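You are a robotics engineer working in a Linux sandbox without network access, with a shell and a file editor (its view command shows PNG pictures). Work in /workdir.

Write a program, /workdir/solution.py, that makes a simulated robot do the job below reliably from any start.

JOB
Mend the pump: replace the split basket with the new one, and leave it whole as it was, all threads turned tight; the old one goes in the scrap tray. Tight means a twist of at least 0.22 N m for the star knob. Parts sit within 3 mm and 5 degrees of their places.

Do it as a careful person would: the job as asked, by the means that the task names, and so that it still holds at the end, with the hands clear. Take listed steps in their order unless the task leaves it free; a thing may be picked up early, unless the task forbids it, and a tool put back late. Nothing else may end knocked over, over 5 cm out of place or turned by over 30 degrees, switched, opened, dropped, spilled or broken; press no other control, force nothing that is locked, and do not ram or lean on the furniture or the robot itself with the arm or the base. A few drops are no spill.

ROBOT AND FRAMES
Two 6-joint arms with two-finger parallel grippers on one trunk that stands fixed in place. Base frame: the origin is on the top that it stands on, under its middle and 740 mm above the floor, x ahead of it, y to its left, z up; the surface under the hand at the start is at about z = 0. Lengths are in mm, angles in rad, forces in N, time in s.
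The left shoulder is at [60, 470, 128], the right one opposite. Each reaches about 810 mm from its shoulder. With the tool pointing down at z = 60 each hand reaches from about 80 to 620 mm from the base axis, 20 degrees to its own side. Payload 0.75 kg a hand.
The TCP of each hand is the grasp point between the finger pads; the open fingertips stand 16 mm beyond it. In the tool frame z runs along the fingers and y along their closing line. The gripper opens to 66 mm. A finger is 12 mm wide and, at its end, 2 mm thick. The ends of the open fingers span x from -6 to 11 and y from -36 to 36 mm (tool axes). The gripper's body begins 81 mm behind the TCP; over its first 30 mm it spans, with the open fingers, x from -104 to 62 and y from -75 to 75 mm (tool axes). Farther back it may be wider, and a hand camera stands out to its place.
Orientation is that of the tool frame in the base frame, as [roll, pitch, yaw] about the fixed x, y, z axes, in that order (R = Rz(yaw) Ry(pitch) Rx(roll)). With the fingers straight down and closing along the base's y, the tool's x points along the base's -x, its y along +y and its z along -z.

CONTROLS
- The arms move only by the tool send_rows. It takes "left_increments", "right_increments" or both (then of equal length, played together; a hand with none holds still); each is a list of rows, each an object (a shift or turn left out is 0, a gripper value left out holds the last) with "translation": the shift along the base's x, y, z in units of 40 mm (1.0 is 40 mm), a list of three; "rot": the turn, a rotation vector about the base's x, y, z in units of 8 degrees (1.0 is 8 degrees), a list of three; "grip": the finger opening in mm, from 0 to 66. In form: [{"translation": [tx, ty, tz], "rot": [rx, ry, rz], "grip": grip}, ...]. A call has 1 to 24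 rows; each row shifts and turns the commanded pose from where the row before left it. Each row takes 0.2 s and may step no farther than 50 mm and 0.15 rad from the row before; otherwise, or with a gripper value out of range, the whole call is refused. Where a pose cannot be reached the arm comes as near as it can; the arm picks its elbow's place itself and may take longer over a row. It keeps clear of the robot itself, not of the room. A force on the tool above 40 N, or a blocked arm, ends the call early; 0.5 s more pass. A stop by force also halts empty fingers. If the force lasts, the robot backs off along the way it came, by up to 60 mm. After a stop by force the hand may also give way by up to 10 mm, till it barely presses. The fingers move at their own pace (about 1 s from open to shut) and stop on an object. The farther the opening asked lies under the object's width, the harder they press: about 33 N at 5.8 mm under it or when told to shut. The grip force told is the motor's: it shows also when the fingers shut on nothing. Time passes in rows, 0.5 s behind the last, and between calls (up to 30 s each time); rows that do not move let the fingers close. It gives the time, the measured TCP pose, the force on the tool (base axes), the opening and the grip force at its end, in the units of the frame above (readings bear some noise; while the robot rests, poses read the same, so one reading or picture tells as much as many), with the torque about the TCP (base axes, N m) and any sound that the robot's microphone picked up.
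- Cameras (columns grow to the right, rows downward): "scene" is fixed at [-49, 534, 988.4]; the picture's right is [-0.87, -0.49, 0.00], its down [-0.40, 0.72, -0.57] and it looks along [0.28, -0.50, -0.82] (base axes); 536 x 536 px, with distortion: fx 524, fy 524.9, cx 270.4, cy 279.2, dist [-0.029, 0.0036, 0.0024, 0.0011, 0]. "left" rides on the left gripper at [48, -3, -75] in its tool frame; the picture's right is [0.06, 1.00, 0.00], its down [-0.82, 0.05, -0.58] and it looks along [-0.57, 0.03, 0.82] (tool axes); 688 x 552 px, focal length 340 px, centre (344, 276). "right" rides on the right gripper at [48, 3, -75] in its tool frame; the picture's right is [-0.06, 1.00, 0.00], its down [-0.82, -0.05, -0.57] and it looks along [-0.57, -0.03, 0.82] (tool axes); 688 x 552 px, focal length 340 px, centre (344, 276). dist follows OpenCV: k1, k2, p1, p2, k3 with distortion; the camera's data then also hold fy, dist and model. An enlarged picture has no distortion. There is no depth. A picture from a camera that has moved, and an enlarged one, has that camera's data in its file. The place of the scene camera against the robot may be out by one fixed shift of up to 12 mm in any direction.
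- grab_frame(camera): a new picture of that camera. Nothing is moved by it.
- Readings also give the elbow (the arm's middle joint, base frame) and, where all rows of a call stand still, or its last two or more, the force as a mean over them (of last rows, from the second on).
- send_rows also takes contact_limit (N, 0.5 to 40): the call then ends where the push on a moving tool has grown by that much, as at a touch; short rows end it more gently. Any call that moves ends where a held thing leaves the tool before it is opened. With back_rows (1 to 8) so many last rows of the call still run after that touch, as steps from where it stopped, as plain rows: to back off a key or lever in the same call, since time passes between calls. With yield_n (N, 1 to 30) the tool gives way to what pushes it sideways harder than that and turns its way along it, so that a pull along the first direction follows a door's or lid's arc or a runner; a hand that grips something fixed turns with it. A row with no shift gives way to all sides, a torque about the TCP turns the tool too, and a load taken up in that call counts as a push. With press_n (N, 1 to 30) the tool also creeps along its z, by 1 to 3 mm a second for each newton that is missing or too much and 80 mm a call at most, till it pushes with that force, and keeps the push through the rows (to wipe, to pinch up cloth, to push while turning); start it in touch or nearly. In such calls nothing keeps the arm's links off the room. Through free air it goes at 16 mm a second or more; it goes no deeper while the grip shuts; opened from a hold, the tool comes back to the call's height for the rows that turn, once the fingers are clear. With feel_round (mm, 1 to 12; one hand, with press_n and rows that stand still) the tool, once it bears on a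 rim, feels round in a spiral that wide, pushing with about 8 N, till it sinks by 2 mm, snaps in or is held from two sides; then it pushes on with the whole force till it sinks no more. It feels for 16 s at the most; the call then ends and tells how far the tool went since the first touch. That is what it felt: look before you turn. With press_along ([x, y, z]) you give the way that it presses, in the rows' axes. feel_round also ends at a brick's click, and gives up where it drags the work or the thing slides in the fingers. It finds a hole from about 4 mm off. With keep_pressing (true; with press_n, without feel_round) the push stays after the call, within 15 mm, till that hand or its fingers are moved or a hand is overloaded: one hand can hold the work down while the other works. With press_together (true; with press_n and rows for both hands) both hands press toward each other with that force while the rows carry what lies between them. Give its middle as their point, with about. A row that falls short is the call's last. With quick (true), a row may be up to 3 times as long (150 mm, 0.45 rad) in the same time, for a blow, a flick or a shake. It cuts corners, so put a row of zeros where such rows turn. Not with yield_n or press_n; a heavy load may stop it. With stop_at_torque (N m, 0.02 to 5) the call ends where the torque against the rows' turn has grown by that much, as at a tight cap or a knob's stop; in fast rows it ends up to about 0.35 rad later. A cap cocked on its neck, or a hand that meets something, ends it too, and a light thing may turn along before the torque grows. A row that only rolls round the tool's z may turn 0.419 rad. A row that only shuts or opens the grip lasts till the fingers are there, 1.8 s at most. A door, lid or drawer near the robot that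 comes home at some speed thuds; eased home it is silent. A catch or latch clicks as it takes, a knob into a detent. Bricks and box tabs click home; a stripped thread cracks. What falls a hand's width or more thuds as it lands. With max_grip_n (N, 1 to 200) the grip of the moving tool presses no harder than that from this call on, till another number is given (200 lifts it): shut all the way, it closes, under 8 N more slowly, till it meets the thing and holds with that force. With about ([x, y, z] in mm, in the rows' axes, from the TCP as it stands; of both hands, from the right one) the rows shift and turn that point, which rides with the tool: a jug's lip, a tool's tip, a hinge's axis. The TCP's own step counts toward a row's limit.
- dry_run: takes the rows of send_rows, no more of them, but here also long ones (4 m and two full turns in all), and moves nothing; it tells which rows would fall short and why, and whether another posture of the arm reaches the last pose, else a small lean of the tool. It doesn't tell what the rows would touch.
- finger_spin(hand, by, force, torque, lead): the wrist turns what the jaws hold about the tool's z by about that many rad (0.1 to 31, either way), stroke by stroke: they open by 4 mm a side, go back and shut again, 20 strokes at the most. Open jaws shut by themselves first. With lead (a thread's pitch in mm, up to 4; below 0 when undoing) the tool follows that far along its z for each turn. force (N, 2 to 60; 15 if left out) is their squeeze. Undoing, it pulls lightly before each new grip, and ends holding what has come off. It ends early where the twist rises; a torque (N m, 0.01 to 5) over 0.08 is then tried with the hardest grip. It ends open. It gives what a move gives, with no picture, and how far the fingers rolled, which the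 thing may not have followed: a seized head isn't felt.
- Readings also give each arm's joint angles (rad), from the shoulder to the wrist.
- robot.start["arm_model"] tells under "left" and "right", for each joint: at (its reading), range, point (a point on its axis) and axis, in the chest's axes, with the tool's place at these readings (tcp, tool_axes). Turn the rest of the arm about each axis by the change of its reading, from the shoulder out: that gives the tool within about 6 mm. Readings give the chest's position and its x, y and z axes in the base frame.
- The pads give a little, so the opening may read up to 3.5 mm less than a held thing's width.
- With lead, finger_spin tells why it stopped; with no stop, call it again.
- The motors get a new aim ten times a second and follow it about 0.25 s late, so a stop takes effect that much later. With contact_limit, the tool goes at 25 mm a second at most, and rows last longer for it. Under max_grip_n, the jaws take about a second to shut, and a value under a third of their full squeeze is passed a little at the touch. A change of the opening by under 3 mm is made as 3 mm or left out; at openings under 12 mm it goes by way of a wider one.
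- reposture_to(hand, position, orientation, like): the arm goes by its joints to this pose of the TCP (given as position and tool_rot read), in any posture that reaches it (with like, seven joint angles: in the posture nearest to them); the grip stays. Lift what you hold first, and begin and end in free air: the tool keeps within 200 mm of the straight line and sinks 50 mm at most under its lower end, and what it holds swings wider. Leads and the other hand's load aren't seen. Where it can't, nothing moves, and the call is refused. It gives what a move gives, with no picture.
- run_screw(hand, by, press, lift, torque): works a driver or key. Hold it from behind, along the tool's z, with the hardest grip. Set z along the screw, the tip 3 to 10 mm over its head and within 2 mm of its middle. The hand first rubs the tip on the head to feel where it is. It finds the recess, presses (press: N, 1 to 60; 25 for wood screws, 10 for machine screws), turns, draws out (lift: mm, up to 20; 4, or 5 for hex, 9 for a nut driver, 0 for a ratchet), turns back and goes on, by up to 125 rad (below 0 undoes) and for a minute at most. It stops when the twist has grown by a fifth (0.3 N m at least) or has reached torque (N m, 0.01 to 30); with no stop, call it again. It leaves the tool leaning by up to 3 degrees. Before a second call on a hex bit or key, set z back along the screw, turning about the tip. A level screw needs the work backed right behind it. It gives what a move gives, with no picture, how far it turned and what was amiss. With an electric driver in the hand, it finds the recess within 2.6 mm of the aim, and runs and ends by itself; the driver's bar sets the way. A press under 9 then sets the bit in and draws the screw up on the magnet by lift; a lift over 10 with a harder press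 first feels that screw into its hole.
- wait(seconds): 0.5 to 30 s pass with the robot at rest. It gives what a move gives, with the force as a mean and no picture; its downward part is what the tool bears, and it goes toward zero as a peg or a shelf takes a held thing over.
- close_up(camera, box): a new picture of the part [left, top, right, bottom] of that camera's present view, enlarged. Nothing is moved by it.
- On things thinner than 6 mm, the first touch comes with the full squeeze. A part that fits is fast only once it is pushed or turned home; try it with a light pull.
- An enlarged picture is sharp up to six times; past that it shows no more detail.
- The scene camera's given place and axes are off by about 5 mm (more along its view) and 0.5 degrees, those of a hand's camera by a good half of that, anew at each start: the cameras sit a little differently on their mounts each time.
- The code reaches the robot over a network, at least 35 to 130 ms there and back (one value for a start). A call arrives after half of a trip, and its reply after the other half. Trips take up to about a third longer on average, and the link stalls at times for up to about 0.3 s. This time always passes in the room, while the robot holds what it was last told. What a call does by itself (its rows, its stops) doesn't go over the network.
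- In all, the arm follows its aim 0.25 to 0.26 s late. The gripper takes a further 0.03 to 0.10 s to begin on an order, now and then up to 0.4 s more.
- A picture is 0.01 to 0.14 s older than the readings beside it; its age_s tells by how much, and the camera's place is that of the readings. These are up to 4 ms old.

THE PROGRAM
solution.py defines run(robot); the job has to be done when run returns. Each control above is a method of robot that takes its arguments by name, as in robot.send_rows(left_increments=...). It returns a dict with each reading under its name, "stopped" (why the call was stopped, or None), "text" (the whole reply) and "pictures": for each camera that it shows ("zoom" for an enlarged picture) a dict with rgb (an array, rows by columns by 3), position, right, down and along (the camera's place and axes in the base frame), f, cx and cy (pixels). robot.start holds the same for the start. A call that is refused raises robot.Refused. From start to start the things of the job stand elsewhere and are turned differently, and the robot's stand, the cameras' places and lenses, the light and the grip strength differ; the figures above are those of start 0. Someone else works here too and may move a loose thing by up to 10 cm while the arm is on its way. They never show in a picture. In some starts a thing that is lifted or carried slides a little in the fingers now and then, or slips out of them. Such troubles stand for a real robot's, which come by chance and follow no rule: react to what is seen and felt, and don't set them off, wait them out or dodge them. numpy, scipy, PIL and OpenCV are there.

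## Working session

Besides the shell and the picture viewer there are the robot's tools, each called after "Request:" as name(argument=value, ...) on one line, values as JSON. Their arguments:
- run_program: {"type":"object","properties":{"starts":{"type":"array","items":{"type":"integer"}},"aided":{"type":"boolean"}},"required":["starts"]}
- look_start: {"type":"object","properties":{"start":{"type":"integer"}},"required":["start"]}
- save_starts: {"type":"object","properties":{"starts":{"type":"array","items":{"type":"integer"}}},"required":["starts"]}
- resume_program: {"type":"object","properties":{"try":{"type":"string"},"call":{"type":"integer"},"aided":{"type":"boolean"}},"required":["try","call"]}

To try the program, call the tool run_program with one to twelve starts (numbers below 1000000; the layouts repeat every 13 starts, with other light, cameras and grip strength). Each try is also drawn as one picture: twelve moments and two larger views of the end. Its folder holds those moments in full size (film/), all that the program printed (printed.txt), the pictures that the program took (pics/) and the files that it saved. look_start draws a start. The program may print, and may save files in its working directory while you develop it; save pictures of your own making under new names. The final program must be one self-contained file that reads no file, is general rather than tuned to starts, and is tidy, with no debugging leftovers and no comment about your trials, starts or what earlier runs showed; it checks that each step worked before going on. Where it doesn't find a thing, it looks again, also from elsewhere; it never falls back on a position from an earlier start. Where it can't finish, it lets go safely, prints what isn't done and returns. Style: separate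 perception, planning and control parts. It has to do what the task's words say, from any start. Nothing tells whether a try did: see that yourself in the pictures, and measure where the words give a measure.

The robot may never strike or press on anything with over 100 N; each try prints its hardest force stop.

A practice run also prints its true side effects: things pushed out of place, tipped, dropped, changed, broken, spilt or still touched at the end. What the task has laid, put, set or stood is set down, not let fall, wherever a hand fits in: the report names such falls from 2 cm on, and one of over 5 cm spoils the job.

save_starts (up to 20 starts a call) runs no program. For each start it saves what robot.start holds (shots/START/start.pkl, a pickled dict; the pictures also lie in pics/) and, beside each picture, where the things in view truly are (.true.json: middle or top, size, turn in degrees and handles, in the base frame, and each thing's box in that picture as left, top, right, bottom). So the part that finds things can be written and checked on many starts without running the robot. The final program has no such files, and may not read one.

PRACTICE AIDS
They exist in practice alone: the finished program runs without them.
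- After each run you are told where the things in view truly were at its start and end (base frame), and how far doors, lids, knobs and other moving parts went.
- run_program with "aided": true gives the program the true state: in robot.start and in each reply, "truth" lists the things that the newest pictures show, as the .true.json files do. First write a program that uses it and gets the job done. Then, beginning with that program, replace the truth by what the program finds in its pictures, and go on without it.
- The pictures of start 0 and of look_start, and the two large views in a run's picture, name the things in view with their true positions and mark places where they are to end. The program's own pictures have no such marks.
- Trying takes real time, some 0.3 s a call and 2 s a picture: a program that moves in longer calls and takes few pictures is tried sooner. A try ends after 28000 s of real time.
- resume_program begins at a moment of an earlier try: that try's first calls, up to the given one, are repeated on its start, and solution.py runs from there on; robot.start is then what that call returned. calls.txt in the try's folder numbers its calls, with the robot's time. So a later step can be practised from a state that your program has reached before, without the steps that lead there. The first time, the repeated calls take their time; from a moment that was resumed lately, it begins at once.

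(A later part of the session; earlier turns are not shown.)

Request:
run_program(starts=[173,174,175,176,177,178,179,180,181,182,183,184], aided=true)

```text
start 173: the program ran to its end; ended at 1431 s after 614 calls; force stops 0; side effects: none; picture: runs/039_start173/film.png
truly, at the start (base frame, mm): pool pump middle [236.0, -118.0, 117.0], turned -82.0 degrees; new basket middle [341.0, -390.0, 64.0], turned -94.0 degrees; strainer lid middle [226.0, -46.0, 184.0], turned -82.0 degrees; clamp bar middle [226.0, -46.0, 216.0], turned 8.0 degrees; star knob middle [143.0, -57.0, 237.0], turned -82.0 degrees; star knob middle [310.0, -35.0, 237.0], turned -82.0 degrees; split basket middle [226.0, -46.0, 117.0], turned -82.0 degrees; scrap tray top [400.0, 185.0, 4.0], turned -90.0 degrees; garden sliding door middle [567.0, 763.0, 394.0], slid to 1250.0 (shut 0.0, open 1250.0); leaflet middle [617.0, 316.0, 133.0], turned -88.0 degrees; scrap tray middle [400.0, 185.0, 18.0], turned -90.0 degrees
truly, at the end (base frame, mm): pool pump middle [235.0, -119.0, 117.0], turned -82.0 degrees; new basket middle [226.0, -46.0, 117.0], turned 100.0 degrees; strainer lid middle [224.0, -46.0, 184.0], turned -80.0 degrees; clamp bar middle [224.0, -46.0, 216.0], turned 8.0 degrees; star knob middle [142.0, -58.0, 237.0], turned -55.0 degrees; star knob middle [308.0, -35.0, 237.0], turned -112.0 degrees; split basket middle [402.0, 187.0, 68.0], turned -40.0 degrees; scrap tray top [400.0, 185.0, 4.0], turned -90.0 degrees; garden sliding door middle [567.0, 763.0, 394.0], slid to 1250.0 (shut 0.0, open 1250.0); leaflet middle [617.0, 316.0, 133.0], turned -88.0 degrees
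truly, parts that move: garden sliding door slides from 0 (shut) to 1250 (open) mm: 1250 at the start, 1250 to 1250 on the way, 1250 at the end
While bringing the new basket to the seat: the new basket is not where it was.
real 1656 steps left 0

start 174: the program ran to its end; ended at 1528 s after 680 calls; force stops 0; side effects: none; picture: runs/039_start174/film.png
truly, at the start (base frame, mm): pool pump middle [191.0, -97.0, 117.0], turned -85.0 degrees; new basket middle [431.0, -334.0, 64.0], turned -77.0 degrees; strainer lid middle [184.0, -24.0, 184.0], turned -85.0 degrees; clamp bar middle [184.0, -24.0, 216.0], turned 5.0 degrees; star knob middle [101.0, -32.0, 237.0], turned -85.0 degrees; star knob middle [268.0, -16.0, 237.0], turned -85.0 degrees; split basket middle [184.0, -24.0, 117.0], turned -85.0 degrees; scrap tray top [400.0, 185.0, 4.0], turned -90.0 degrees; garden sliding door middle [567.0, 763.0, 394.0], slid to 1250.0 (shut 0.0, open 1250.0); scrap tray middle [400.0, 185.0, 18.0], turned -90.0 degrees
truly, at the end (base frame, mm): pool pump middle [190.0, -98.0, 117.0], turned -83.0 degrees; new basket middle [181.0, -27.0, 117.0], turned 100.0 degrees; strainer lid middle [179.0, -26.0, 184.0], turned -82.0 degrees; clamp bar middle [180.0, -25.0, 216.0], turned 7.0 degrees; star knob middle [97.0, -36.0, 237.0], turned -87.0 degrees; star knob middle [264.0, -15.0, 237.0], turned -82.0 degrees; split basket middle [398.0, 187.0, 68.0], turned -39.0 degrees; garden sliding door middle [567.0, 763.0, 394.0], slid to 1250.0 (shut 0.0, open 1250.0)
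truly, parts that move: garden sliding door slides from 0 (shut) to 1250 (open) mm: 1250 at the start, 1250 to 1250 on the way, 1250 at the end
real 1707 steps left 0

start 175: the program ran to its end; ended at 1132 s after 434 calls; force stops 0; side effects: none; picture: runs/039_start175/film.png
truly, at the start (base frame, mm): pool pump middle [272.0, -103.0, 117.0], turned -85.0 degrees; new basket middle [339.0, -468.0, 64.0], turned -84.0 degrees; strainer lid middle [265.0, -30.0, 184.0], turned -85.0 degrees; clamp bar middle [265.0, -30.0, 216.0], turned 5.0 degrees; star knob middle [182.0, -38.0, 237.0], turned -85.0 degrees; star knob middle [349.0, -22.0, 237.0], turned -85.0 degrees; split basket middle [265.0, -30.0, 117.0], turned -85.0 degrees; scrap tray top [400.0, 185.0, 4.0], turned -90.0 degrees; garden sliding door middle [567.0, 763.0, 394.0], slid to 1250.0 (shut 0.0, open 1250.0); scrap tray middle [400.0, 185.0, 18.0], turned -90.0 degrees
truly, at the end (base frame, mm): pool pump middle [272.0, -103.0, 117.0], turned -85.0 degrees; new basket middle [265.0, -29.0, 117.0], turned 96.0 degrees; strainer lid middle [265.0, -30.0, 184.0], turned -85.0 degrees; clamp bar middle [265.0, -30.0, 216.0], turned 5.0 degrees; star knob middle [281.0, -359.0, 15.0], turned -82.0 degrees; star knob middle [481.0, -78.0, 15.0], turned -114.0 degrees; split basket middle [400.0, 184.0, 68.0], turned -39.0 degrees; scrap tray top [400.0, 185.0, 4.0], turned -90.0 degrees; garden sliding door middle [567.0, 763.0, 394.0], slid to 1250.0 (shut 0.0, open 1250.0); scrap tray middle [400.0, 185.0, 18.0], turned -90.0 degrees
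truly, parts that move: garden sliding door slides from 0 (shut) to 1250 (open) mm: 1250 at the start, 1250 to 1250 on the way, 1250 at the end
While bringing the clamp bar to the table: the right hand can't get a look.
FAILED the star knob is nowhere to be seen
real 1388 steps left 2

start 176: the program ran to its end; ended at 1450 s after 589 calls; force stops 0; side effects: none; picture: runs/039_start176/film.png
truly, at the start (base frame, mm): pool pump middle [278.0, -112.0, 117.0], turned -39.0 degrees; new basket middle [382.0, -446.0, 64.0], turned 80.0 degrees; strainer lid middle [222.0, -66.0, 184.0], turned -39.0 degrees; clamp bar middle [222.0, -66.0, 216.0], turned 51.0 degrees; star knob middle [168.0, -131.0, 237.0], turned -39.0 degrees; star knob middle [275.0, -1.0, 237.0], turned -39.0 degrees; split basket middle [222.0, -66.0, 117.0], turned -39.0 degrees; scrap tray top [400.0, 185.0, 4.0], turned -90.0 degrees; garden sliding door middle [567.0, 763.0, 394.0], slid to 1250.0 (shut 0.0, open 1250.0); scrap tray middle [400.0, 185.0, 18.0], turned -90.0 degrees
truly, at the end (base frame, mm): pool pump middle [277.0, -114.0, 117.0], turned -38.0 degrees; new basket middle [220.0, -68.0, 117.0], turned -38.0 degrees; strainer lid middle [220.0, -67.0, 184.0], turned -38.0 degrees; clamp bar middle [219.0, -68.0, 216.0], turned 51.0 degrees; star knob middle [167.0, -134.0, 237.0], turned 129.0 degrees; star knob middle [272.0, -2.0, 237.0], turned -51.0 degrees; split basket middle [400.0, 185.0, 68.0], turned -39.0 degrees; scrap tray top [400.0, 185.0, 4.0], turned -90.0 degrees; garden sliding door middle [567.0, 763.0, 394.0], slid to 1250.0 (shut 0.0, open 1250.0)
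truly, parts that move: garden sliding door slides from 0 (shut) to 1250 (open) mm: 1250 at the start, 1250 to 1250 on the way, 1250 at the end
real 1635 steps left 0

start 177: the program ran to its end; ended at 1674 s after 660 calls; force stops 0; side effects: none; picture: runs/039_start177/film.png
truly, at the start (base frame, mm): pool pump middle [261.0, -70.0, 117.0], turned -90.0 degrees; new basket middle [76.0, -212.0, 64.0], turned 17.0 degrees; strainer lid middle [261.0, 3.0, 184.0], turned -90.0 degrees; clamp bar middle [261.0, 3.0, 216.0], turned 0.0 degrees; star knob middle [177.0, 3.0, 237.0], turned -90.0 degrees; star knob middle [345.0, 3.0, 237.0], turned -90.0 degrees; split basket middle [261.0, 3.0, 117.0], turned -90.0 degrees; scrap tray top [250.0, 235.0, 4.0], turned -90.0 degrees; leaflet middle [463.0, 339.0, 133.0], turned -87.0 degrees; garden sliding door middle [417.0, 813.0, 394.0], slid to 1250.0 (shut 0.0, open 1250.0); scrap tray middle [250.0, 235.0, 18.0], turned -90.0 degrees
truly, at the end (base frame, mm): pool pump middle [262.0, -71.0, 117.0], turned -90.0 degrees; new basket middle [261.0, 3.0, 117.0], turned -71.0 degrees; strainer lid middle [262.0, 2.0, 184.0], turned 130.0 degrees; clamp bar middle [262.0, 3.0, 216.0], turned 0.0 degrees; star knob middle [178.0, 3.0, 237.0], turned -68.0 degrees; star knob middle [346.0, 2.0, 237.0], turned -106.0 degrees; split basket middle [238.0, 232.0, 68.0], turned -53.0 degrees; leaflet middle [463.0, 339.0, 133.0], turned -87.0 degrees; garden sliding door middle [417.0, 813.0, 394.0], slid to 1250.0 (shut 0.0, open 1250.0); scrap tray middle [250.0, 235.0, 18.0], turned -90.0 degrees
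truly, parts that move: garden sliding door slides from 0 (shut) to 1250 (open) mm: 1250 at the start, 1250 to 1250 on the way, 1250 at the end
While bringing the strainer lid to the seat: the strainer lid is not where it was.
real 1936 steps left 0

start 178: the program ran to its end; ended at 988 s after 520 calls; force stops 0; side effects: none; picture: runs/039_start178/film.png
truly, at the start (base frame, mm): pool pump middle [186.0, 13.0, 117.0], turned -88.0 degrees; new basket middle [383.0, -212.0, 64.0], turned -4.0 degrees; strainer lid middle [184.0, 86.0, 184.0], turned -88.0 degrees; clamp bar middle [184.0, 86.0, 216.0], turned 2.0 degrees; star knob middle [100.0, 83.0, 237.0], turned -88.0 degrees; star knob middle [268.0, 88.0, 237.0], turned -88.0 degrees; split basket middle [184.0, 86.0, 117.0], turned -88.0 degrees; scrap tray top [400.0, 285.0, 4.0], turned -90.0 degrees; scrap tray middle [400.0, 285.0, 18.0], turned -90.0 degrees
truly, at the end (base frame, mm): pool pump middle [187.0, 13.0, 117.0], turned -88.0 degrees; new basket middle [184.0, 86.0, 117.0], turned -88.0 degrees; strainer lid middle [184.0, 86.0, 184.0], turned -89.0 degrees; clamp bar middle [184.0, 86.0, 216.0], turned 1.0 degrees; star knob middle [101.0, 84.0, 237.0], turned -60.0 degrees; star knob middle [269.0, 88.0, 237.0], turned -75.0 degrees; split basket middle [389.0, 287.0, 68.0], turned -89.0 degrees; scrap tray middle [400.0, 285.0, 18.0], turned -90.0 degrees
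truly, parts that move: garden sliding door slides from 0 (shut) to 1250 (open) mm: 1250 at the start, 1250 to 1250 on the way, 1250 at the end
real 1156 steps left 0

start 179: the program ran to its end; ended at 1460 s after 657 calls; force stops 0; side effects: none; picture: runs/039_start179/film.png
truly, at the start (base frame, mm): pool pump middle [237.0, -148.0, 117.0], turned -63.0 degrees; new basket middle [296.0, -483.0, 64.0], turned -90.0 degrees; strainer lid middle [204.0, -83.0, 184.0], turned -63.0 degrees; clamp bar middle [204.0, -83.0, 216.0], turned 27.0 degrees; star knob middle [129.0, -121.0, 237.0], turned -63.0 degrees; star knob middle [280.0, -46.0, 237.0], turned -63.0 degrees; split basket middle [204.0, -83.0, 117.0], turned -63.0 degrees; scrap tray top [400.0, 185.0, 4.0], turned -90.0 degrees; garden sliding door middle [567.0, 763.0, 394.0], slid to 1250.0 (shut 0.0, open 1250.0); scrap tray middle [400.0, 185.0, 18.0], turned -90.0 degrees; leaflet middle [624.0, 262.0, 133.0], turned -86.0 degrees
truly, at the end (base frame, mm): pool pump middle [234.0, -150.0, 117.0], turned -63.0 degrees; new basket middle [199.0, -86.0, 117.0], turned -62.0 degrees; strainer lid middle [200.0, -86.0, 184.0], turned -57.0 degrees; clamp bar middle [199.0, -86.0, 216.0], turned 27.0 degrees; star knob middle [125.0, -124.0, 237.0], turned -49.0 degrees; star knob middle [274.0, -47.0, 237.0], turned -67.0 degrees; split basket middle [399.0, 186.0, 68.0], turned -40.0 degrees; scrap tray top [400.0, 185.0, 4.0], turned -90.0 degrees; garden sliding door middle [567.0, 763.0, 394.0], slid to 1250.0 (shut 0.0, open 1250.0)
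truly, parts that move: garden sliding door slides from 0 (shut) to 1250 (open) mm: 1250 at the start, 1250 to 1250 on the way, 1250 at the end
While bringing the clamp bar to the seat: the clamp bar is not where it was.
real 1647 steps left 0

start 180: the program ran to its end; ended at 1126 s after 556 calls; force stops 0; side effects: none; picture: runs/039_start180/film.png
truly, at the start (base frame, mm): pool pump middle [250.0, 153.0, 117.0], turned 135.0 degrees; new basket middle [-44.0, 135.0, 64.0], turned -27.0 degrees; strainer lid middle [302.0, 102.0, 184.0], turned 135.0 degrees; clamp bar middle [302.0, 102.0, 216.0], turned -135.0 degrees; star knob middle [361.0, 161.0, 237.0], turned 135.0 degrees; star knob middle [243.0, 42.0, 237.0], turned 135.0 degrees; split basket middle [302.0, 102.0, 117.0], turned 135.0 degrees; scrap tray top [0.0, -185.0, 4.0], turned 90.0 degrees
truly, at the end (base frame, mm): pool pump middle [253.0, 160.0, 117.0], turned 138.0 degrees; new basket middle [307.0, 110.0, 117.0], turned -42.0 degrees; strainer lid middle [306.0, 111.0, 184.0], turned 138.0 degrees; clamp bar middle [307.0, 110.0, 216.0], turned -132.0 degrees; star knob middle [363.0, 174.0, 237.0], turned 161.0 degrees; star knob middle [251.0, 49.0, 237.0], turned 142.0 degrees; split basket middle [-4.0, -185.0, 68.0], turned -138.0 degrees; scrap tray top [0.0, -185.0, 4.0], turned 90.0 degrees
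real 1323 steps left 0

start 181: the program ran to its end; ended at 1032 s after 536 calls; force stops 0; side effects: none; picture: runs/039_start181/film.png
truly, at the start (base frame, mm): pool pump middle [179.0, 60.0, 117.0], turned -83.0 degrees; new basket middle [376.0, -27.0, 64.0], turned 12.0 degrees; strainer lid middle [170.0, 132.0, 184.0], turned -83.0 degrees; clamp bar middle [170.0, 132.0, 216.0], turned 7.0 degrees; star knob middle [87.0, 122.0, 237.0], turned -83.0 degrees; star knob middle [253.0, 142.0, 237.0], turned -83.0 degrees; split basket middle [170.0, 132.0, 117.0], turned -83.0 degrees; scrap tray top [400.0, 285.0, 4.0], turned -90.0 degrees; scrap tray middle [400.0, 285.0, 18.0], turned -90.0 degrees
truly, at the end (base frame, mm): pool pump middle [178.0, 60.0, 117.0], turned -84.0 degrees; new basket middle [170.0, 132.0, 117.0], turned 97.0 degrees; strainer lid middle [170.0, 133.0, 184.0], turned -83.0 degrees; clamp bar middle [169.0, 134.0, 216.0], turned 6.0 degrees; star knob middle [86.0, 123.0, 237.0], turned -65.0 degrees; star knob middle [253.0, 142.0, 237.0], turned -69.0 degrees; split basket middle [388.0, 285.0, 68.0], turned -88.0 degrees; scrap tray middle [400.0, 285.0, 18.0], turned -90.0 degrees; leaflet middle [650.0, 365.0, 133.0], turned -85.0 degrees
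truly, parts that move: garden sliding door slides from 0 (shut) to 1250 (open) mm: 1250 at the start, 1250 to 1250 on the way, 1250 at the end
real 1206 steps left 0

start 182: the program ran to its end; ended at 1654 s after 667 calls; force stops 0; side effects: none; picture: runs/039_start182/film.png
truly, at the start (base frame, mm): pool pump middle [240.0, -79.0, 117.0], turned -102.0 degrees; new basket middle [305.0, -381.0, 64.0], turned -6.0 degrees; strainer lid middle [255.0, -8.0, 184.0], turned -102.0 degrees; clamp bar middle [255.0, -8.0, 216.0], turned -12.0 degrees; star knob middle [173.0, 10.0, 237.0], turned -102.0 degrees; star knob middle [337.0, -25.0, 237.0], turned -102.0 degrees; split basket middle [255.0, -8.0, 117.0], turned -102.0 degrees; scrap tray top [300.0, 235.0, 4.0], turned -90.0 degrees; garden sliding door middle [467.0, 813.0, 394.0], slid to 1250.0 (shut 0.0, open 1250.0); scrap tray middle [300.0, 235.0, 18.0], turned -90.0 degrees; leaflet middle [529.0, 191.0, 133.0], turned -92.0 degrees
truly, at the end (base frame, mm): pool pump middle [240.0, -79.0, 117.0], turned -102.0 degrees; new basket middle [257.0, -8.0, 117.0], turned 77.0 degrees; strainer lid middle [257.0, -9.0, 184.0], turned -103.0 degrees; clamp bar middle [255.0, -7.0, 216.0], turned -12.0 degrees; star knob middle [174.0, 10.0, 237.0], turned -87.0 degrees; star knob middle [338.0, -26.0, 237.0], turned -102.0 degrees; split basket middle [300.0, 239.0, 68.0], turned -103.0 degrees; scrap tray top [300.0, 235.0, 4.0], turned -90.0 degrees; garden sliding door middle [467.0, 813.0, 394.0], slid to 1250.0 (shut 0.0, open 1250.0); scrap tray middle [300.0, 235.0, 18.0], turned -90.0 degrees; leaflet middle [529.0, 191.0, 133.0], turned -92.0 degrees
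truly, parts that move: garden sliding door slides from 0 (shut) to 1250 (open) mm: 1250 at the start, 1250 to 1250 on the way, 1250 at the end
real 1883 steps left 0

start 183: the program ran to its end; ended at 1275 s after 592 calls; force stops 0; side effects: none; picture: runs/039_start183/film.png
truly, at the start (base frame, mm): pool pump middle [179.0, 27.0, 117.0], turned -92.0 degrees; new basket middle [367.0, -331.0, 64.0], turned -114.0 degrees; strainer lid middle [183.0, 100.0, 184.0], turned -92.0 degrees; clamp bar middle [183.0, 100.0, 216.0], turned -2.0 degrees; star knob middle [99.0, 103.0, 237.0], turned -92.0 degrees; star knob middle [266.0, 96.0, 237.0], turned -92.0 degrees; split basket middle [183.0, 100.0, 117.0], turned -92.0 degrees; scrap tray top [420.0, -12.0, 4.0], turned 120.0 degrees
truly, at the end (base frame, mm): pool pump middle [180.0, 27.0, 117.0], turned -93.0 degrees; new basket middle [184.0, 99.0, 117.0], turned -92.0 degrees; strainer lid middle [182.0, 100.0, 184.0], turned -93.0 degrees; clamp bar middle [183.0, 101.0, 216.0], turned -3.0 degrees; star knob middle [99.0, 104.0, 237.0], turned -54.0 degrees; star knob middle [267.0, 96.0, 237.0], turned -151.0 degrees; split basket middle [422.0, -12.0, 68.0], turned -54.0 degrees; scrap tray top [420.0, -12.0, 4.0], turned 120.0 degrees; garden sliding door middle [567.0, 763.0, 394.0], slid to 1250.0 (shut 0.0, open 1250.0)
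truly, parts that move: garden sliding door slides from 0 (shut) to 1250 (open) mm: 1250 at the start, 1250 to 1250 on the way, 1250 at the end
While bringing the new basket to the seat: the new basket is not where it was.
real 1496 steps left 0

start 184: the program ran to its end; ended at 1879 s after 711 calls; force stops 0; side effects: none; picture: runs/039_start184/film.png
truly, at the start (base frame, mm): pool pump middle [328.0, -125.0, 117.0], turned -146.0 degrees; new basket middle [263.0, -365.0, 64.0], turned 88.0 degrees; strainer lid middle [388.0, -84.0, 184.0], turned -146.0 degrees; clamp bar middle [388.0, -84.0, 216.0], turned -56.0 degrees; star knob middle [341.0, -14.0, 237.0], turned -146.0 degrees; star knob middle [436.0, -153.0, 237.0], turned -146.0 degrees; split basket middle [388.0, -84.0, 117.0], turned -146.0 degrees; scrap tray top [400.0, 185.0, 4.0], turned -90.0 degrees; garden sliding door middle [567.0, 763.0, 394.0], slid to 1250.0 (shut 0.0, open 1250.0); leaflet middle [612.0, 310.0, 133.0], turned -92.0 degrees; scrap tray middle [400.0, 185.0, 18.0], turned -90.0 degrees
truly, at the end (base frame, mm): pool pump middle [328.0, -125.0, 117.0], turned -145.0 degrees; new basket middle [389.0, -83.0, 117.0], turned 35.0 degrees; strainer lid middle [389.0, -83.0, 184.0], turned -150.0 degrees; clamp bar middle [389.0, -83.0, 216.0], turned -55.0 degrees; star knob middle [340.0, -14.0, 237.0], turned -125.0 degrees; star knob middle [436.0, -153.0, 237.0], turned -139.0 degrees; split basket middle [402.0, 186.0, 68.0], turned -131.0 degrees; scrap tray top [400.0, 185.0, 4.0], turned -90.0 degrees; garden sliding door middle [567.0, 763.0, 394.0], slid to 1250.0 (shut 0.0, open 1250.0); leaflet middle [612.0, 310.0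, 133.0], turned -92.0 degrees
truly, parts that move: garden sliding door slides from 0 (shut) to 1250 (open) mm: 1250 at the start, 1250 to 1250 on the way, 1250 at the end
While bringing the strainer lid to the seat: the strainer lid is not where it was.
real 2050 steps left 0
```

```bash
cd /workdir; grep -n "=====\|FOLLOWED\|WATCH\|!!" runs/039_start175/notes.txt | cut -c1-170; awk '$1>=405' runs/039_start175/notes.txt | grep -v "swept\|settled" | cut -c1-230 | tail -45
```

```text
1:   1    WATCH star knob [182. -38. 237.] -> [349. -22. 237.] -85.0 0
35:  34  ===== star knob table t 58.2 real 198
98: 105        WATCH star knob [349. -22. 237.] -> [349. -22. 244.] -92.0 0
114: 123        WATCH star knob [349. -22. 244.] -> [352. -24. 272.] -70.0 2
123: 139      WATCH star knob [349. -22. 237.] -> [481. -78.  15.] -114.0 0
127: 140  ===== star knob table t 424.8 real 559
162: 168        WATCH star knob [182. -38. 237.] -> [182. -38. 244.] -97.0 0
172: 176        WATCH star knob [182. -38. 244.] -> [183. -38. 272.] -35.0 2
181: 192      WATCH star knob [481. -78.  15.] -> [ 281. -359.   15.] -82.0 0
185: 193  ===== clamp bar table t 582.2 real 792
188: 194     !! Mishap find_pump the right hand can't get a look
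234: 228      WATCH clamp bar [265. -30. 216.] -> [138. 118.   7.] 84.0 0
238: 229  ===== strainer lid table t 658.2 real 903
264: 254      WATCH strainer lid [265. -30. 184.] -> [  80. -162.   26.] -93.0 0
268: 255  ===== split basket tray t 703.6 real 954
300: 285      WATCH split basket [265. -30. 117.] -> [400. 184.  68.] -39.0 0
309: 288  ===== new basket seat t 767.3 real 1011
349: 322      WATCH new basket [ 339. -468.   64.] -> [265. -29. 117.] 96.0 0
357: 324  ===== strainer lid seat t 850.6 real 1091
404: 355  ===== clamp bar seat t 900.7 real 1138
451: 392  ===== star knob seat t 955.7 real 1194
498: 431      !! Failure search the star knob is nowhere to be seen
 405       sightings [686.1 393.5   9. ] 100 pic 99 
 405      INSPECT False 0.00 standing
 405      star knob believed [ 481.8  -78.1   13.4 -115.1    0. ] true [([481.0, -78.0, 15.0], -114.0, 0)]
 406      sightings [200.   0.   0.] 520 pic 100 0.96/151 [ 485.7  -74.4   18.8 -110.8   52.5] | 0.95/153 [484.1 -78.6  13.8   3.    2.1] | 0.88/152 [488.6 -80.1  17.5 166.4  53.2]
 408      sightings [379.2 212.8   0. ] 300 pic 101 
 411      sightings [ 380.6 -207.2    0. ] 300 pic 102 0.93/151 [491.7 -83.4  11.3   5.    1.3] | 0.87/151 [ 495.1  -77.7   13.1 -106.    53.7] | 0.84/151 [494.  -79.1  17.4 -71.9  86.5]
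 412      sightings [200.   0.   0.] 520 pic 103 
 414      sightings [472.3 476.9   0. ] 300 pic 104 
 415      sightings [ 472.3 -476.     0. ] 300 pic 105 0.32/88 [ 286.9 -362.3   18.2  -27.1   88.8] | 0.31/45 [ 292.6 -363.6   19.2  161.    88.7] | 0.23/73 [ 289.7 -365.8   16.9  120.5   89.3]
 416      sightings [200.   0.   0.] 520 pic 106 0.94/150 [ 486.   -73.    17.5 -106.4   53.2] | 0.93/153 [484.3 -78.5  13.6   3.4   2.1] | 0.84/134 [480.8 -81.3  19.  -57.4  92.4]
 418      sightings [175.8  74.8   0. ] 300 pic 107 
 421      sightings [176.4 -74.9   0. ] 300 pic 108 
 422      sightings [200.   0.   0.] 520 pic 109 0.94/151 [ 485.8  -74.3   18.7 -110.1   52.6] | 0.93/153 [484.1 -78.5  13.7   3.6   1.5] | 0.87/153 [488.6 -80.2  17.5 166.9  53.5]
 426      sightings [170.2 360.1   0. ] 250 pic 110 
 431      sightings [ 170.2 -359.9    0. ] 250 pic 111 
 431      !! Failure search the star knob is nowhere to be seen
 431  FAILED Failure('the star knob is nowhere to be seen')
 431  # EMPTY HAND
 434  END t 1131.8 real 1388
```

```bash
cd /workdir; ls runs/039_start175 | head; awk '$1>=385 && $1<=432' runs/039_start175/notes.txt | cut -c1-220 | head -90
```

```text
calls.txt
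ck
drives.pkl
film
film.png
fits.pkl
log.pkl
notes.txt
pics
printed.txt
 387     lowered -1.4 p [270.  -29.9 230.3] [ 0.5  0.2 -1.4  0.8 -0.5 -0. ] F [1.8, 4.5, 7.9] tw 0.02 w 25.3 33.0
 391     swept right 1 p [254.  -63.3 333.2] [-0.3 -2.   2.5  0.5 -0.1 -0.2] F [0.0, -1.6, -0.6] tw 0.01 w 42.4 0.0
 392      match right (1.5, 0.5) 0.53/245 [-0.5  0.2  0.1  0.   0.  -0. ] pic 92
 392     ->  None err [-2.4  2.1 -0.8  1.   0.9  1.3]
 392      match right (12, 5) 0.53/245 [-0.5  0.2  0.1  0.   0.  -0.1] pic 92
 392     ->  None err [-2.4  2.1 -0.8  1.   0.9  1.3]
 392     fit part 0.96/79 [ 0.  -0.4  2.4  0.4 -0.7 -0.6] pic 92
 392    on pump True
 392   seated True [  0.4  -0.  209.   89.4   0. ]
 392   clamp bar believed [268.9 -30.8 216.    3.3   0. ] true [([265.0, -30.0, 216.0], 5.0, 0)]
 392  ===== star knob seat t 955.7 real 1194
 393    plan right tilt 20 cost 66 None
 393    # find pump
 394     swept right 1 p [241.6 -90.  370.6] [ 0.2 -1.6  5.4  0.9 -0.4  0. ] F [0.4, 2.3, 4.2] tw 0.03 w 42.4 0.1
 395      match right (1.5, 0.5) 0.82/250 [ 0.3  0.   0.3 -0.1 -0.  -0. ] pic 94
 395     ->  [269.1 -30.    0.  -86.1   0. ] err [-3.1  2.4 -0.7  1.   0.8  1.5]
 395    pump [269.1 -30.    0.  -86.1   0. ] true [([265.0, -30.0, 184.0], -85.0, 0)] [([272.0, -103.0, 117.0], -85.0, 0)]
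 395    # find star knob
 396     swept right 2 p [ 315.4 -230.8  213.4] [-0.7  1.4 -4.9 -0.2  0.6  0.3] F [0.7, 1.9, -1.5] tw -0.01 w 42.4 0.0
 397      match right (12, 5) 0.00/2 [0. 0. 0. 0. 0. 0.] pic 95
 397     ->  None err [-0.8 -0.2  1.4  1.   0.  -0.3]
 397     # SEARCH star knob
 398      swept right 2 p [ 387.4 -167.   344.1] [ 0.7 -0.5  1.8  0.   0.   0.1] F [0.5, 0.4, 0.6] tw 0.02 w 42.4 0.1
 399      sightings [481.8 -78.1   0. ] 250 pic 96 0.88/148 [483.2 -84.2  18.3  62.9   2.1] | 0.80/148 [ 486.6  -79.    21.6 -104.9   56.7] | 0.77/150 [ 482.7  -79.5   24.4 -114.1   49.6]
 400       swept right 2 p [ 310.4 -241.7  210.9] [ 0.5  0.6 -4.5 -0.1  0.6 -0. ] F [1.5, 1.8, -0.9] tw 0.03 w 42.4 0.1
 401       sightings [483.2 -84.2  18.3] 100 pic 97 
 401      INSPECT False 0.00 standing
 401      star knob believed [ 481.8  -78.1   13.4 -115.1    0. ] true [([281.0, -359.0, 15.0], -82.0, 0), ([481.0, -78.0, 15.0], -114.0, 0)]
 402       swept right 2 p [ 301.3 -467.   341.7] [ 1.1  2.9 -3.3 -0.1  0.4 -0. ] F [1.0, 0.5, -0.6] tw -0.05 w 42.4 0.0
 403      sightings [200.   0.   0.] 520 pic 98 0.90/68 [686.1 393.5   9.  151.4  58.7] | 0.92/50 [ 688.2  394.7   11.2 -179.4   56.4] | 0.81/91 [683.4 400.4  14.1 145.5  87.3]
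 404       swept left 1 p [472.4 420.6 226.2] [ 1.1  0.7  0.5  0.  -0.1  0.2] F [3.4, -0.9, 2.1] tw 0.04 w 25.9 0.3
 405       sightings [686.1 393.5   9. ] 100 pic 99 
 405      INSPECT False 0.00 standing
 405      star knob believed [ 481.8  -78.1   13.4 -115.1    0. ] true [([481.0, -78.0, 15.0], -114.0, 0)]
 406      sightings [200.   0.   0.] 520 pic 100 0.96/151 [ 485.7  -74.4   18.8 -110.8   52.5] | 0.95/153 [484.1 -78.6  13.8   3.    2.1] | 0.88/152 [488.6 -80.1  17.5 166.4  53.2]
 407       swept left 1 p [243.1 317.6 345.5] [-0.9  1.8  0.5 -0.3 -0.  -0.1] F [-1.7, 1.0, -3.3] tw -0.01 w 25.9 0.1
 408      sightings [379.2 212.8   0. ] 300 pic 101 
 409       swept left 1 p [300.3 470.  346. ] [ 0.1 -0.1  1.  -0.  -0.3 -0.4] F [-0.7, -0.1, -1.0] tw -0.01 w 25.9 0.0
 410       swept right 1 p [ 240.9 -316.2  348.4] [-3.1 -0.6  3.4  1.  -0.8  0.1] F [-2.1, 0.2, 0.3] tw -0.02 w 42.4 0.0
 411      sightings [ 380.6 -207.2    0. ] 300 pic 102 0.93/151 [491.7 -83.4  11.3   5.    1.3] | 0.87/151 [ 495.1  -77.7   13.1 -106.    53.7] | 0.84/151 [494.  -79.1  17.4 -71.9  86.5]
 412      sightings [200.   0.   0.] 520 pic 103 
 413       swept right 1 p [ 301.6 -468.4  342.8] [ 1.4  1.5 -2.2 -0.1  0.6  0. ] F [2.2, 0.4, 3.3] tw 0.02 w 42.4 0.0
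 414      sightings [472.3 476.9   0. ] 300 pic 104 
 415      sightings [ 472.3 -476.     0. ] 300 pic 105 0.32/88 [ 286.9 -362.3   18.2  -27.1   88.8] | 0.31/45 [ 292.6 -363.6   19.2  161.    88.7] | 0.23/73 [ 289.7 -365.8   16.9  120.5   89.3]
 416      sightings [200.   0.   0.] 520 pic 106 0.94/150 [ 486.   -73.    17.5 -106.4   53.2] | 0.93/153 [484.3 -78.5  13.6   3.4   2.1] | 0.84/134 [480.8 -81.3  19.  -57.4  92.4]
 417       swept left 1 p [124.2 236.7 344.7] [ 1.9 -1.5 -0.3  0.3  0.2 -0. ] F [1.7, -2.4, 3.0] tw -0.01 w 25.9 0.1
 418      sightings [175.8  74.8   0. ] 300 pic 107 
 419       swept left 1 p [300.5 470.5 345.2] [ 0.3  0.4  0.2  0.  -0.1 -0.1] F [1.6, 0.2, 1.7] tw -0.01 w 25.9 0.1
 420       swept right 1 p [ 124.3 -240.5  345.3] [ 2.  -2.4  0.3  0.2 -0.1  0. ] F [-1.0, -2.0, -2.7] tw 0.02 w 42.4 0.0
 421      sightings [176.4 -74.9   0. ] 300 pic 108 
 422      sightings [200.   0.   0.] 520 pic 109 0.94/151 [ 485.8  -74.3   18.7 -110.1   52.6] | 0.93/153 [484.1 -78.5  13.7   3.6   1.5] | 0.87/153 [488.6 -80.2  17.5 166.9  53.5]
 423       swept right 1 p [ 303.1 -468.2  343.5] [ 2.9  1.7 -1.5 -0.2  0.4 -0.1] F [3.3, -0.7, 2.2] tw 0.01 w 42.4 0.0
 425      swept left 1 p [209.  398.2 311.5] [-0.5 -1.1  0.2 -0.3 -0.4 -0.2] F [1.0, -0.9, 2.6] tw -0.01 w 25.9 0.0
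 426      sightings [170.2 360.1   0. ] 250 pic 110 
 428       swept left 1 p [300.6 470.1 343.6] [ 0.4 -0.  -1.4  0.   0.1  0. ] F [-0.9, -0.2, -0.3] tw 0.03 w 25.9 0.1
 430      swept right 1 p [ 208.1 -399.3  312.5] [-1.3 -0.1  1.1  0.3  0.1 -0.2] F [0.8, 0.9, 1.6] tw -0.01 w 42.4 0.1
 431      sightings [ 170.2 -359.9    0. ] 250 pic 111 
 431      !! Failure search the star knob is nowhere to be seen
 431  FAILED Failure('the star knob is nowhere to be seen')
 431  # EMPTY HAND
```

```bash
cd /workdir; cat src/n_scout.py
```

```text
# =============================================================================
# Control: finding things
# =============================================================================


class Scout:
    """Finds things: any camera may guess where one is, a hand's camera makes sure."""

    MIDDLE = np.array([200.0, 0.0, 0.0])

    def __init__(self, robot, world, hands):
        self.robot, self.world, self.hands = robot, world, hands
        self.shift = np.zeros(3)    # of the scene camera from its given place
        self.hand = None            # the one at work
        self.reviewed = None        # the overview in which things were last checked

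    def engage(self, side):
        """A hand, once the other one is out of its way."""
        for other in self.hands.values():
            if other.side != side:
                other.rest()
        self.hand = self.hands[side]
        return self.hand

    def nearest(self, point):
        return min(self.hands, key=lambda side: length(point - self.hands[side].arm.chain.shoulder))

    def overview(self):
        """A new picture from the scene camera, with the arms masked out."""
        view = View(self.robot.grab_frame(camera="scene")["pictures"]["scene"])
        view.frame = shifted(view.frame, self.shift)
        for hand in self.hands.values():
            marks = hand.arm.chain.middle_line(hand.arm.q)
            for first in range(len(marks) - 1):
                view.block(marks[first:first + 2], 50)
            view.block(transform(hand.arm.read, hand.points()), 10)
        return view

    def views(self, near):
        """Pictures to search in, each with the middle and half the side of the area that it is good for."""
        if near is not None:
            with suppress(Mishap):
                yield self.engage(self.nearest(near)).look_at(near * (1, 1, 0), 400), near * (1, 1, 0), 250
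        for hand in self.hands.values():
            hand.rest()
        if self.reviewed is not None:
            yield self.overview().changed_since(self.reviewed), self.MIDDLE, 520
        yield self.overview(), self.MIDDLE, 520
        for swing in (40, 0, 75):
            for side in self.hands:
                hand = self.engage(side)
                hand.rest(swing * DEG)
                view = hand.view()
                yield view, (view.eye + 350 * view.frame[:3, 2]) * (1, 1, 0), 300
            yield self.overview(), self.MIDDLE, 520
        for side, hand in self.hands.items():
            shoulder = hand.arm.chain.shoulder * (1, 1, 0)
            point = shoulder + (110, -math.copysign(110, shoulder[1]), 0)
            with suppress(Mishap):
                yield self.engage(side).look_at(point, 400), point, 250

    def guesses(self, shape, period, near, taken=()):
        """Frames at which a shape seems to stand, away from the taken ones, as long as there are views."""
        for view, centre, half in self.views(near):
            for fit in candidates(view, shape, period, centre, half, taken)[:2]:
                if fit.is_good(0.35, 16):
                    yield levelled(fit.frame, 0.0)

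    def find_pump(self, side=None, but=None):
        """Make sure of the pump's place, first with the given hand; but is a part that may have come off it."""
        world = self.world
        if side is not None:
            hand = self.engage(side)
            if hand.see_pump(hand.look_at(transform(world.pump, UP * 200), 260), (NUDGED, MOVED), but=but):
                return
        for guess in self.guesses(world.pump_shape(but), TURN, None if side is None else world.pump[:3, 3]):
            hand = self.engage(self.nearest(guess[:3, 3]))
            with suppress(Mishap):
                if hand.see_pump(hand.look_at(transform(guess, UP * 200), 290), (GUESSED,), guess, but):
                    return
        raise Failure("the pump is nowhere to be seen")

    def find(self, part, side=None):
        """Make sure of the place of a part that is not on the pump."""
        def shows(side, guess, drift):
            hand, top = self.engage(side), transform(part.frame if guess is None else guess, 2 * part.kind.middle)
            with suppress(Mishap):
                return hand.see_loose(hand.look_at(top, 280), part, drift, guess)

        if part.frame is not None:
            part.trail = part.frame[:3, 3]
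            if shows(side or self.nearest(part.trail), None, MOVED):
                return
            if part.kind.leans:
                return self.search(part)
        for guess in self.guesses(part.kind.shape, part.kind.period, part.trail, self.world.twins(part)):
            if shows(self.nearest(guess[:3, 3]), guess, GUESSED):
                return
        raise Failure(f"the {part.name} is nowhere to be seen")

    def sightings(self, view, part, centre, half):
        """Fits of a part that may lie in any way up to half mm from centre, best first; its twin is masked out."""
        world = self.world
        for twin in world.twins(part):
            view.block(transform(twin, part.kind.shape.skin()), 3)
        areas = world.landing_areas(part, centre, half)
        return fallen_candidates(view, part.kind, areas, [(world.things(part), np.eye(4))])

    def inspect(self, part, point, support):
        """Look closely for a part near a point; gives its support there, and takes in how it lies if that will do."""
        world, hand = self.world, self.engage(self.nearest(point))
        view = hand.look_at(point, 230)
        if length((point - world.pump[:3, 3])[:2]) < 150:
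            hand.see_pump(view, but=part)
        fits = [fit_freely(view, part.kind, guess.frame, hand.in_the_way(part), 9)
                for guess in self.sightings(view, part, point, 100)[:6]]
        fits = by_merit(fit for fit in fits
                        if fit.count > 0.3 * len(part.kind.whole.edges) and world.could_rest(part, fit.frame))
        if fits and fits[0].support >= support:
            frame = fits[0].frame
            world.note_landing(part, frame)
            if lean_of(frame) < 12 * DEG and frame[2, 3] < 12 and not part.cramped:
                hand.see_loose(view, part, GUESSED, levelled(frame, 0.0))
        return fits[0].support if fits else 0.0

    def search(self, part):
        """Find a part, from its trail outward, however it lies; a poor match counts if there is no good one."""
        kind, tried = part.kind, {}
        for view, centre, half in self.views(part.trail):
            for guess in self.sightings(view, part, centre, half)[:6]:
                point = transform(guess.frame, kind.middle)
                untried = all(length(point - other) > 60 for other in tried)
                if untried and guess.is_good(0.45, 40) and self.world.table.clearance(point) > -30:
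                    tried[tuple(point)] = 0.0
                    with suppress(Mishap):
                        tried[tuple(point)] = self.inspect(part, point, kind.proof)
                    if tried[tuple(point)] >= kind.proof:
                        return
        fair = kind.support + 0.05
        for point in sorted(tried, key=tried.get, reverse=True):
            if tried[point] >= fair and self.inspect(part, np.array(point), fair) >= fair:
                return
        raise Failure(f"the {part.name} is nowhere to be seen")

    def sees_on_pump(self, part):
        """Look at how a part sits on the pump; tells whether it is there."""
        view = self.hand.look_at(transform(self.world.frame_of(part), UP * part.kind.handle), 200)
        self.hand.see_pump(view, (NUDGED, MOVED), but=part)
        return self.hand.see_mount(view, part, spread(3, 3, 4, 3, 3, 4))

    def track(self, part):
        """Find out where a part is after a mishap."""
        world = self.world
        if world.frame_of(part) is not None:
            part.trail = world.frame_of(part)[:3, 3]
        if part.frame is None and length((part.trail - (world.pump @ part.seat)[:3, 3])[:2]) < 80:
            part.mount = part.seat
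            self.find_pump(self.hand.side, part)
        self.search(part)

    def review(self):
        """Follow, from the scene camera, things that have been moved; tells whether there were any."""
        world, view = self.world, self.overview()
        news, self.reviewed = view.changed_since(self.reviewed), view
        pump = followed(view, news, world.pump_shape(), TURN, 0.65, world.pump, [], [(world.loose(), np.eye(4))])
        moved, world.pump = pump is not world.pump, pump
        for part in world.standing():
            kind, others = part.kind, [(world.things(part), np.eye(4))]
            frame = followed(view, news, kind.shape, kind.period, kind.proof, part.frame, world.twins(part), others)
            if frame is not part.frame and (kind is SCRAP_TRAY or has_colour(view, kind, frame, others)):
                moved, part.frame = True, frame
        return moved

    def take_stock(self):
        """Make sure of the places of all that stands about."""
        self.find_pump(self.nearest(self.world.pump[:3, 3]))
        for part in self.world.standing():
            self.find(part)

    @staticmethod
    def calibrate(hand):
        for swing in (20, 0, 50):
            hand.rest(swing * DEG)
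            if hand.arm.calibrate():
                return
        raise Failure(f"the {hand.side} camera does not show its fingers")

    def survey(self):
        """Find the pump, the new basket and the tray."""
        world = self.world
        for side in self.hands:
            self.calibrate(self.engage(side))
        self.find_pump()
        self.find_pump(max(self.hands, key=lambda side: side != self.nearest(world.pump[:3, 3])))
        for hand in self.hands.values():
            hand.rest()
        view = self.overview()
        fit = search_shape(view, world.pump_shape(), world.pump, spread(20, 20, 0.1, 0.01, 0.01, 0.01), radius=24)
        if fit.is_good(0.4):
            self.shift = (world.pump - fit.frame)[:3, 3]
        self.find(world.new)
        self.find(world.tray)
        self.reviewed = view

    def map_table(self, swings):
        """Add what the cameras show of the bare table, with each arm swung in by these angles (degrees)."""
        world = self.world
        for side in self.hands:
            hand = self.engage(side)
            for swing in swings:
                hand.rest(swing * DEG)
                for view, weight in ((self.overview(), 0.3), (hand.view(), 1.0)):
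                    world.table.observe(view, weight, world.things(), world.things() + ROBOT)
```

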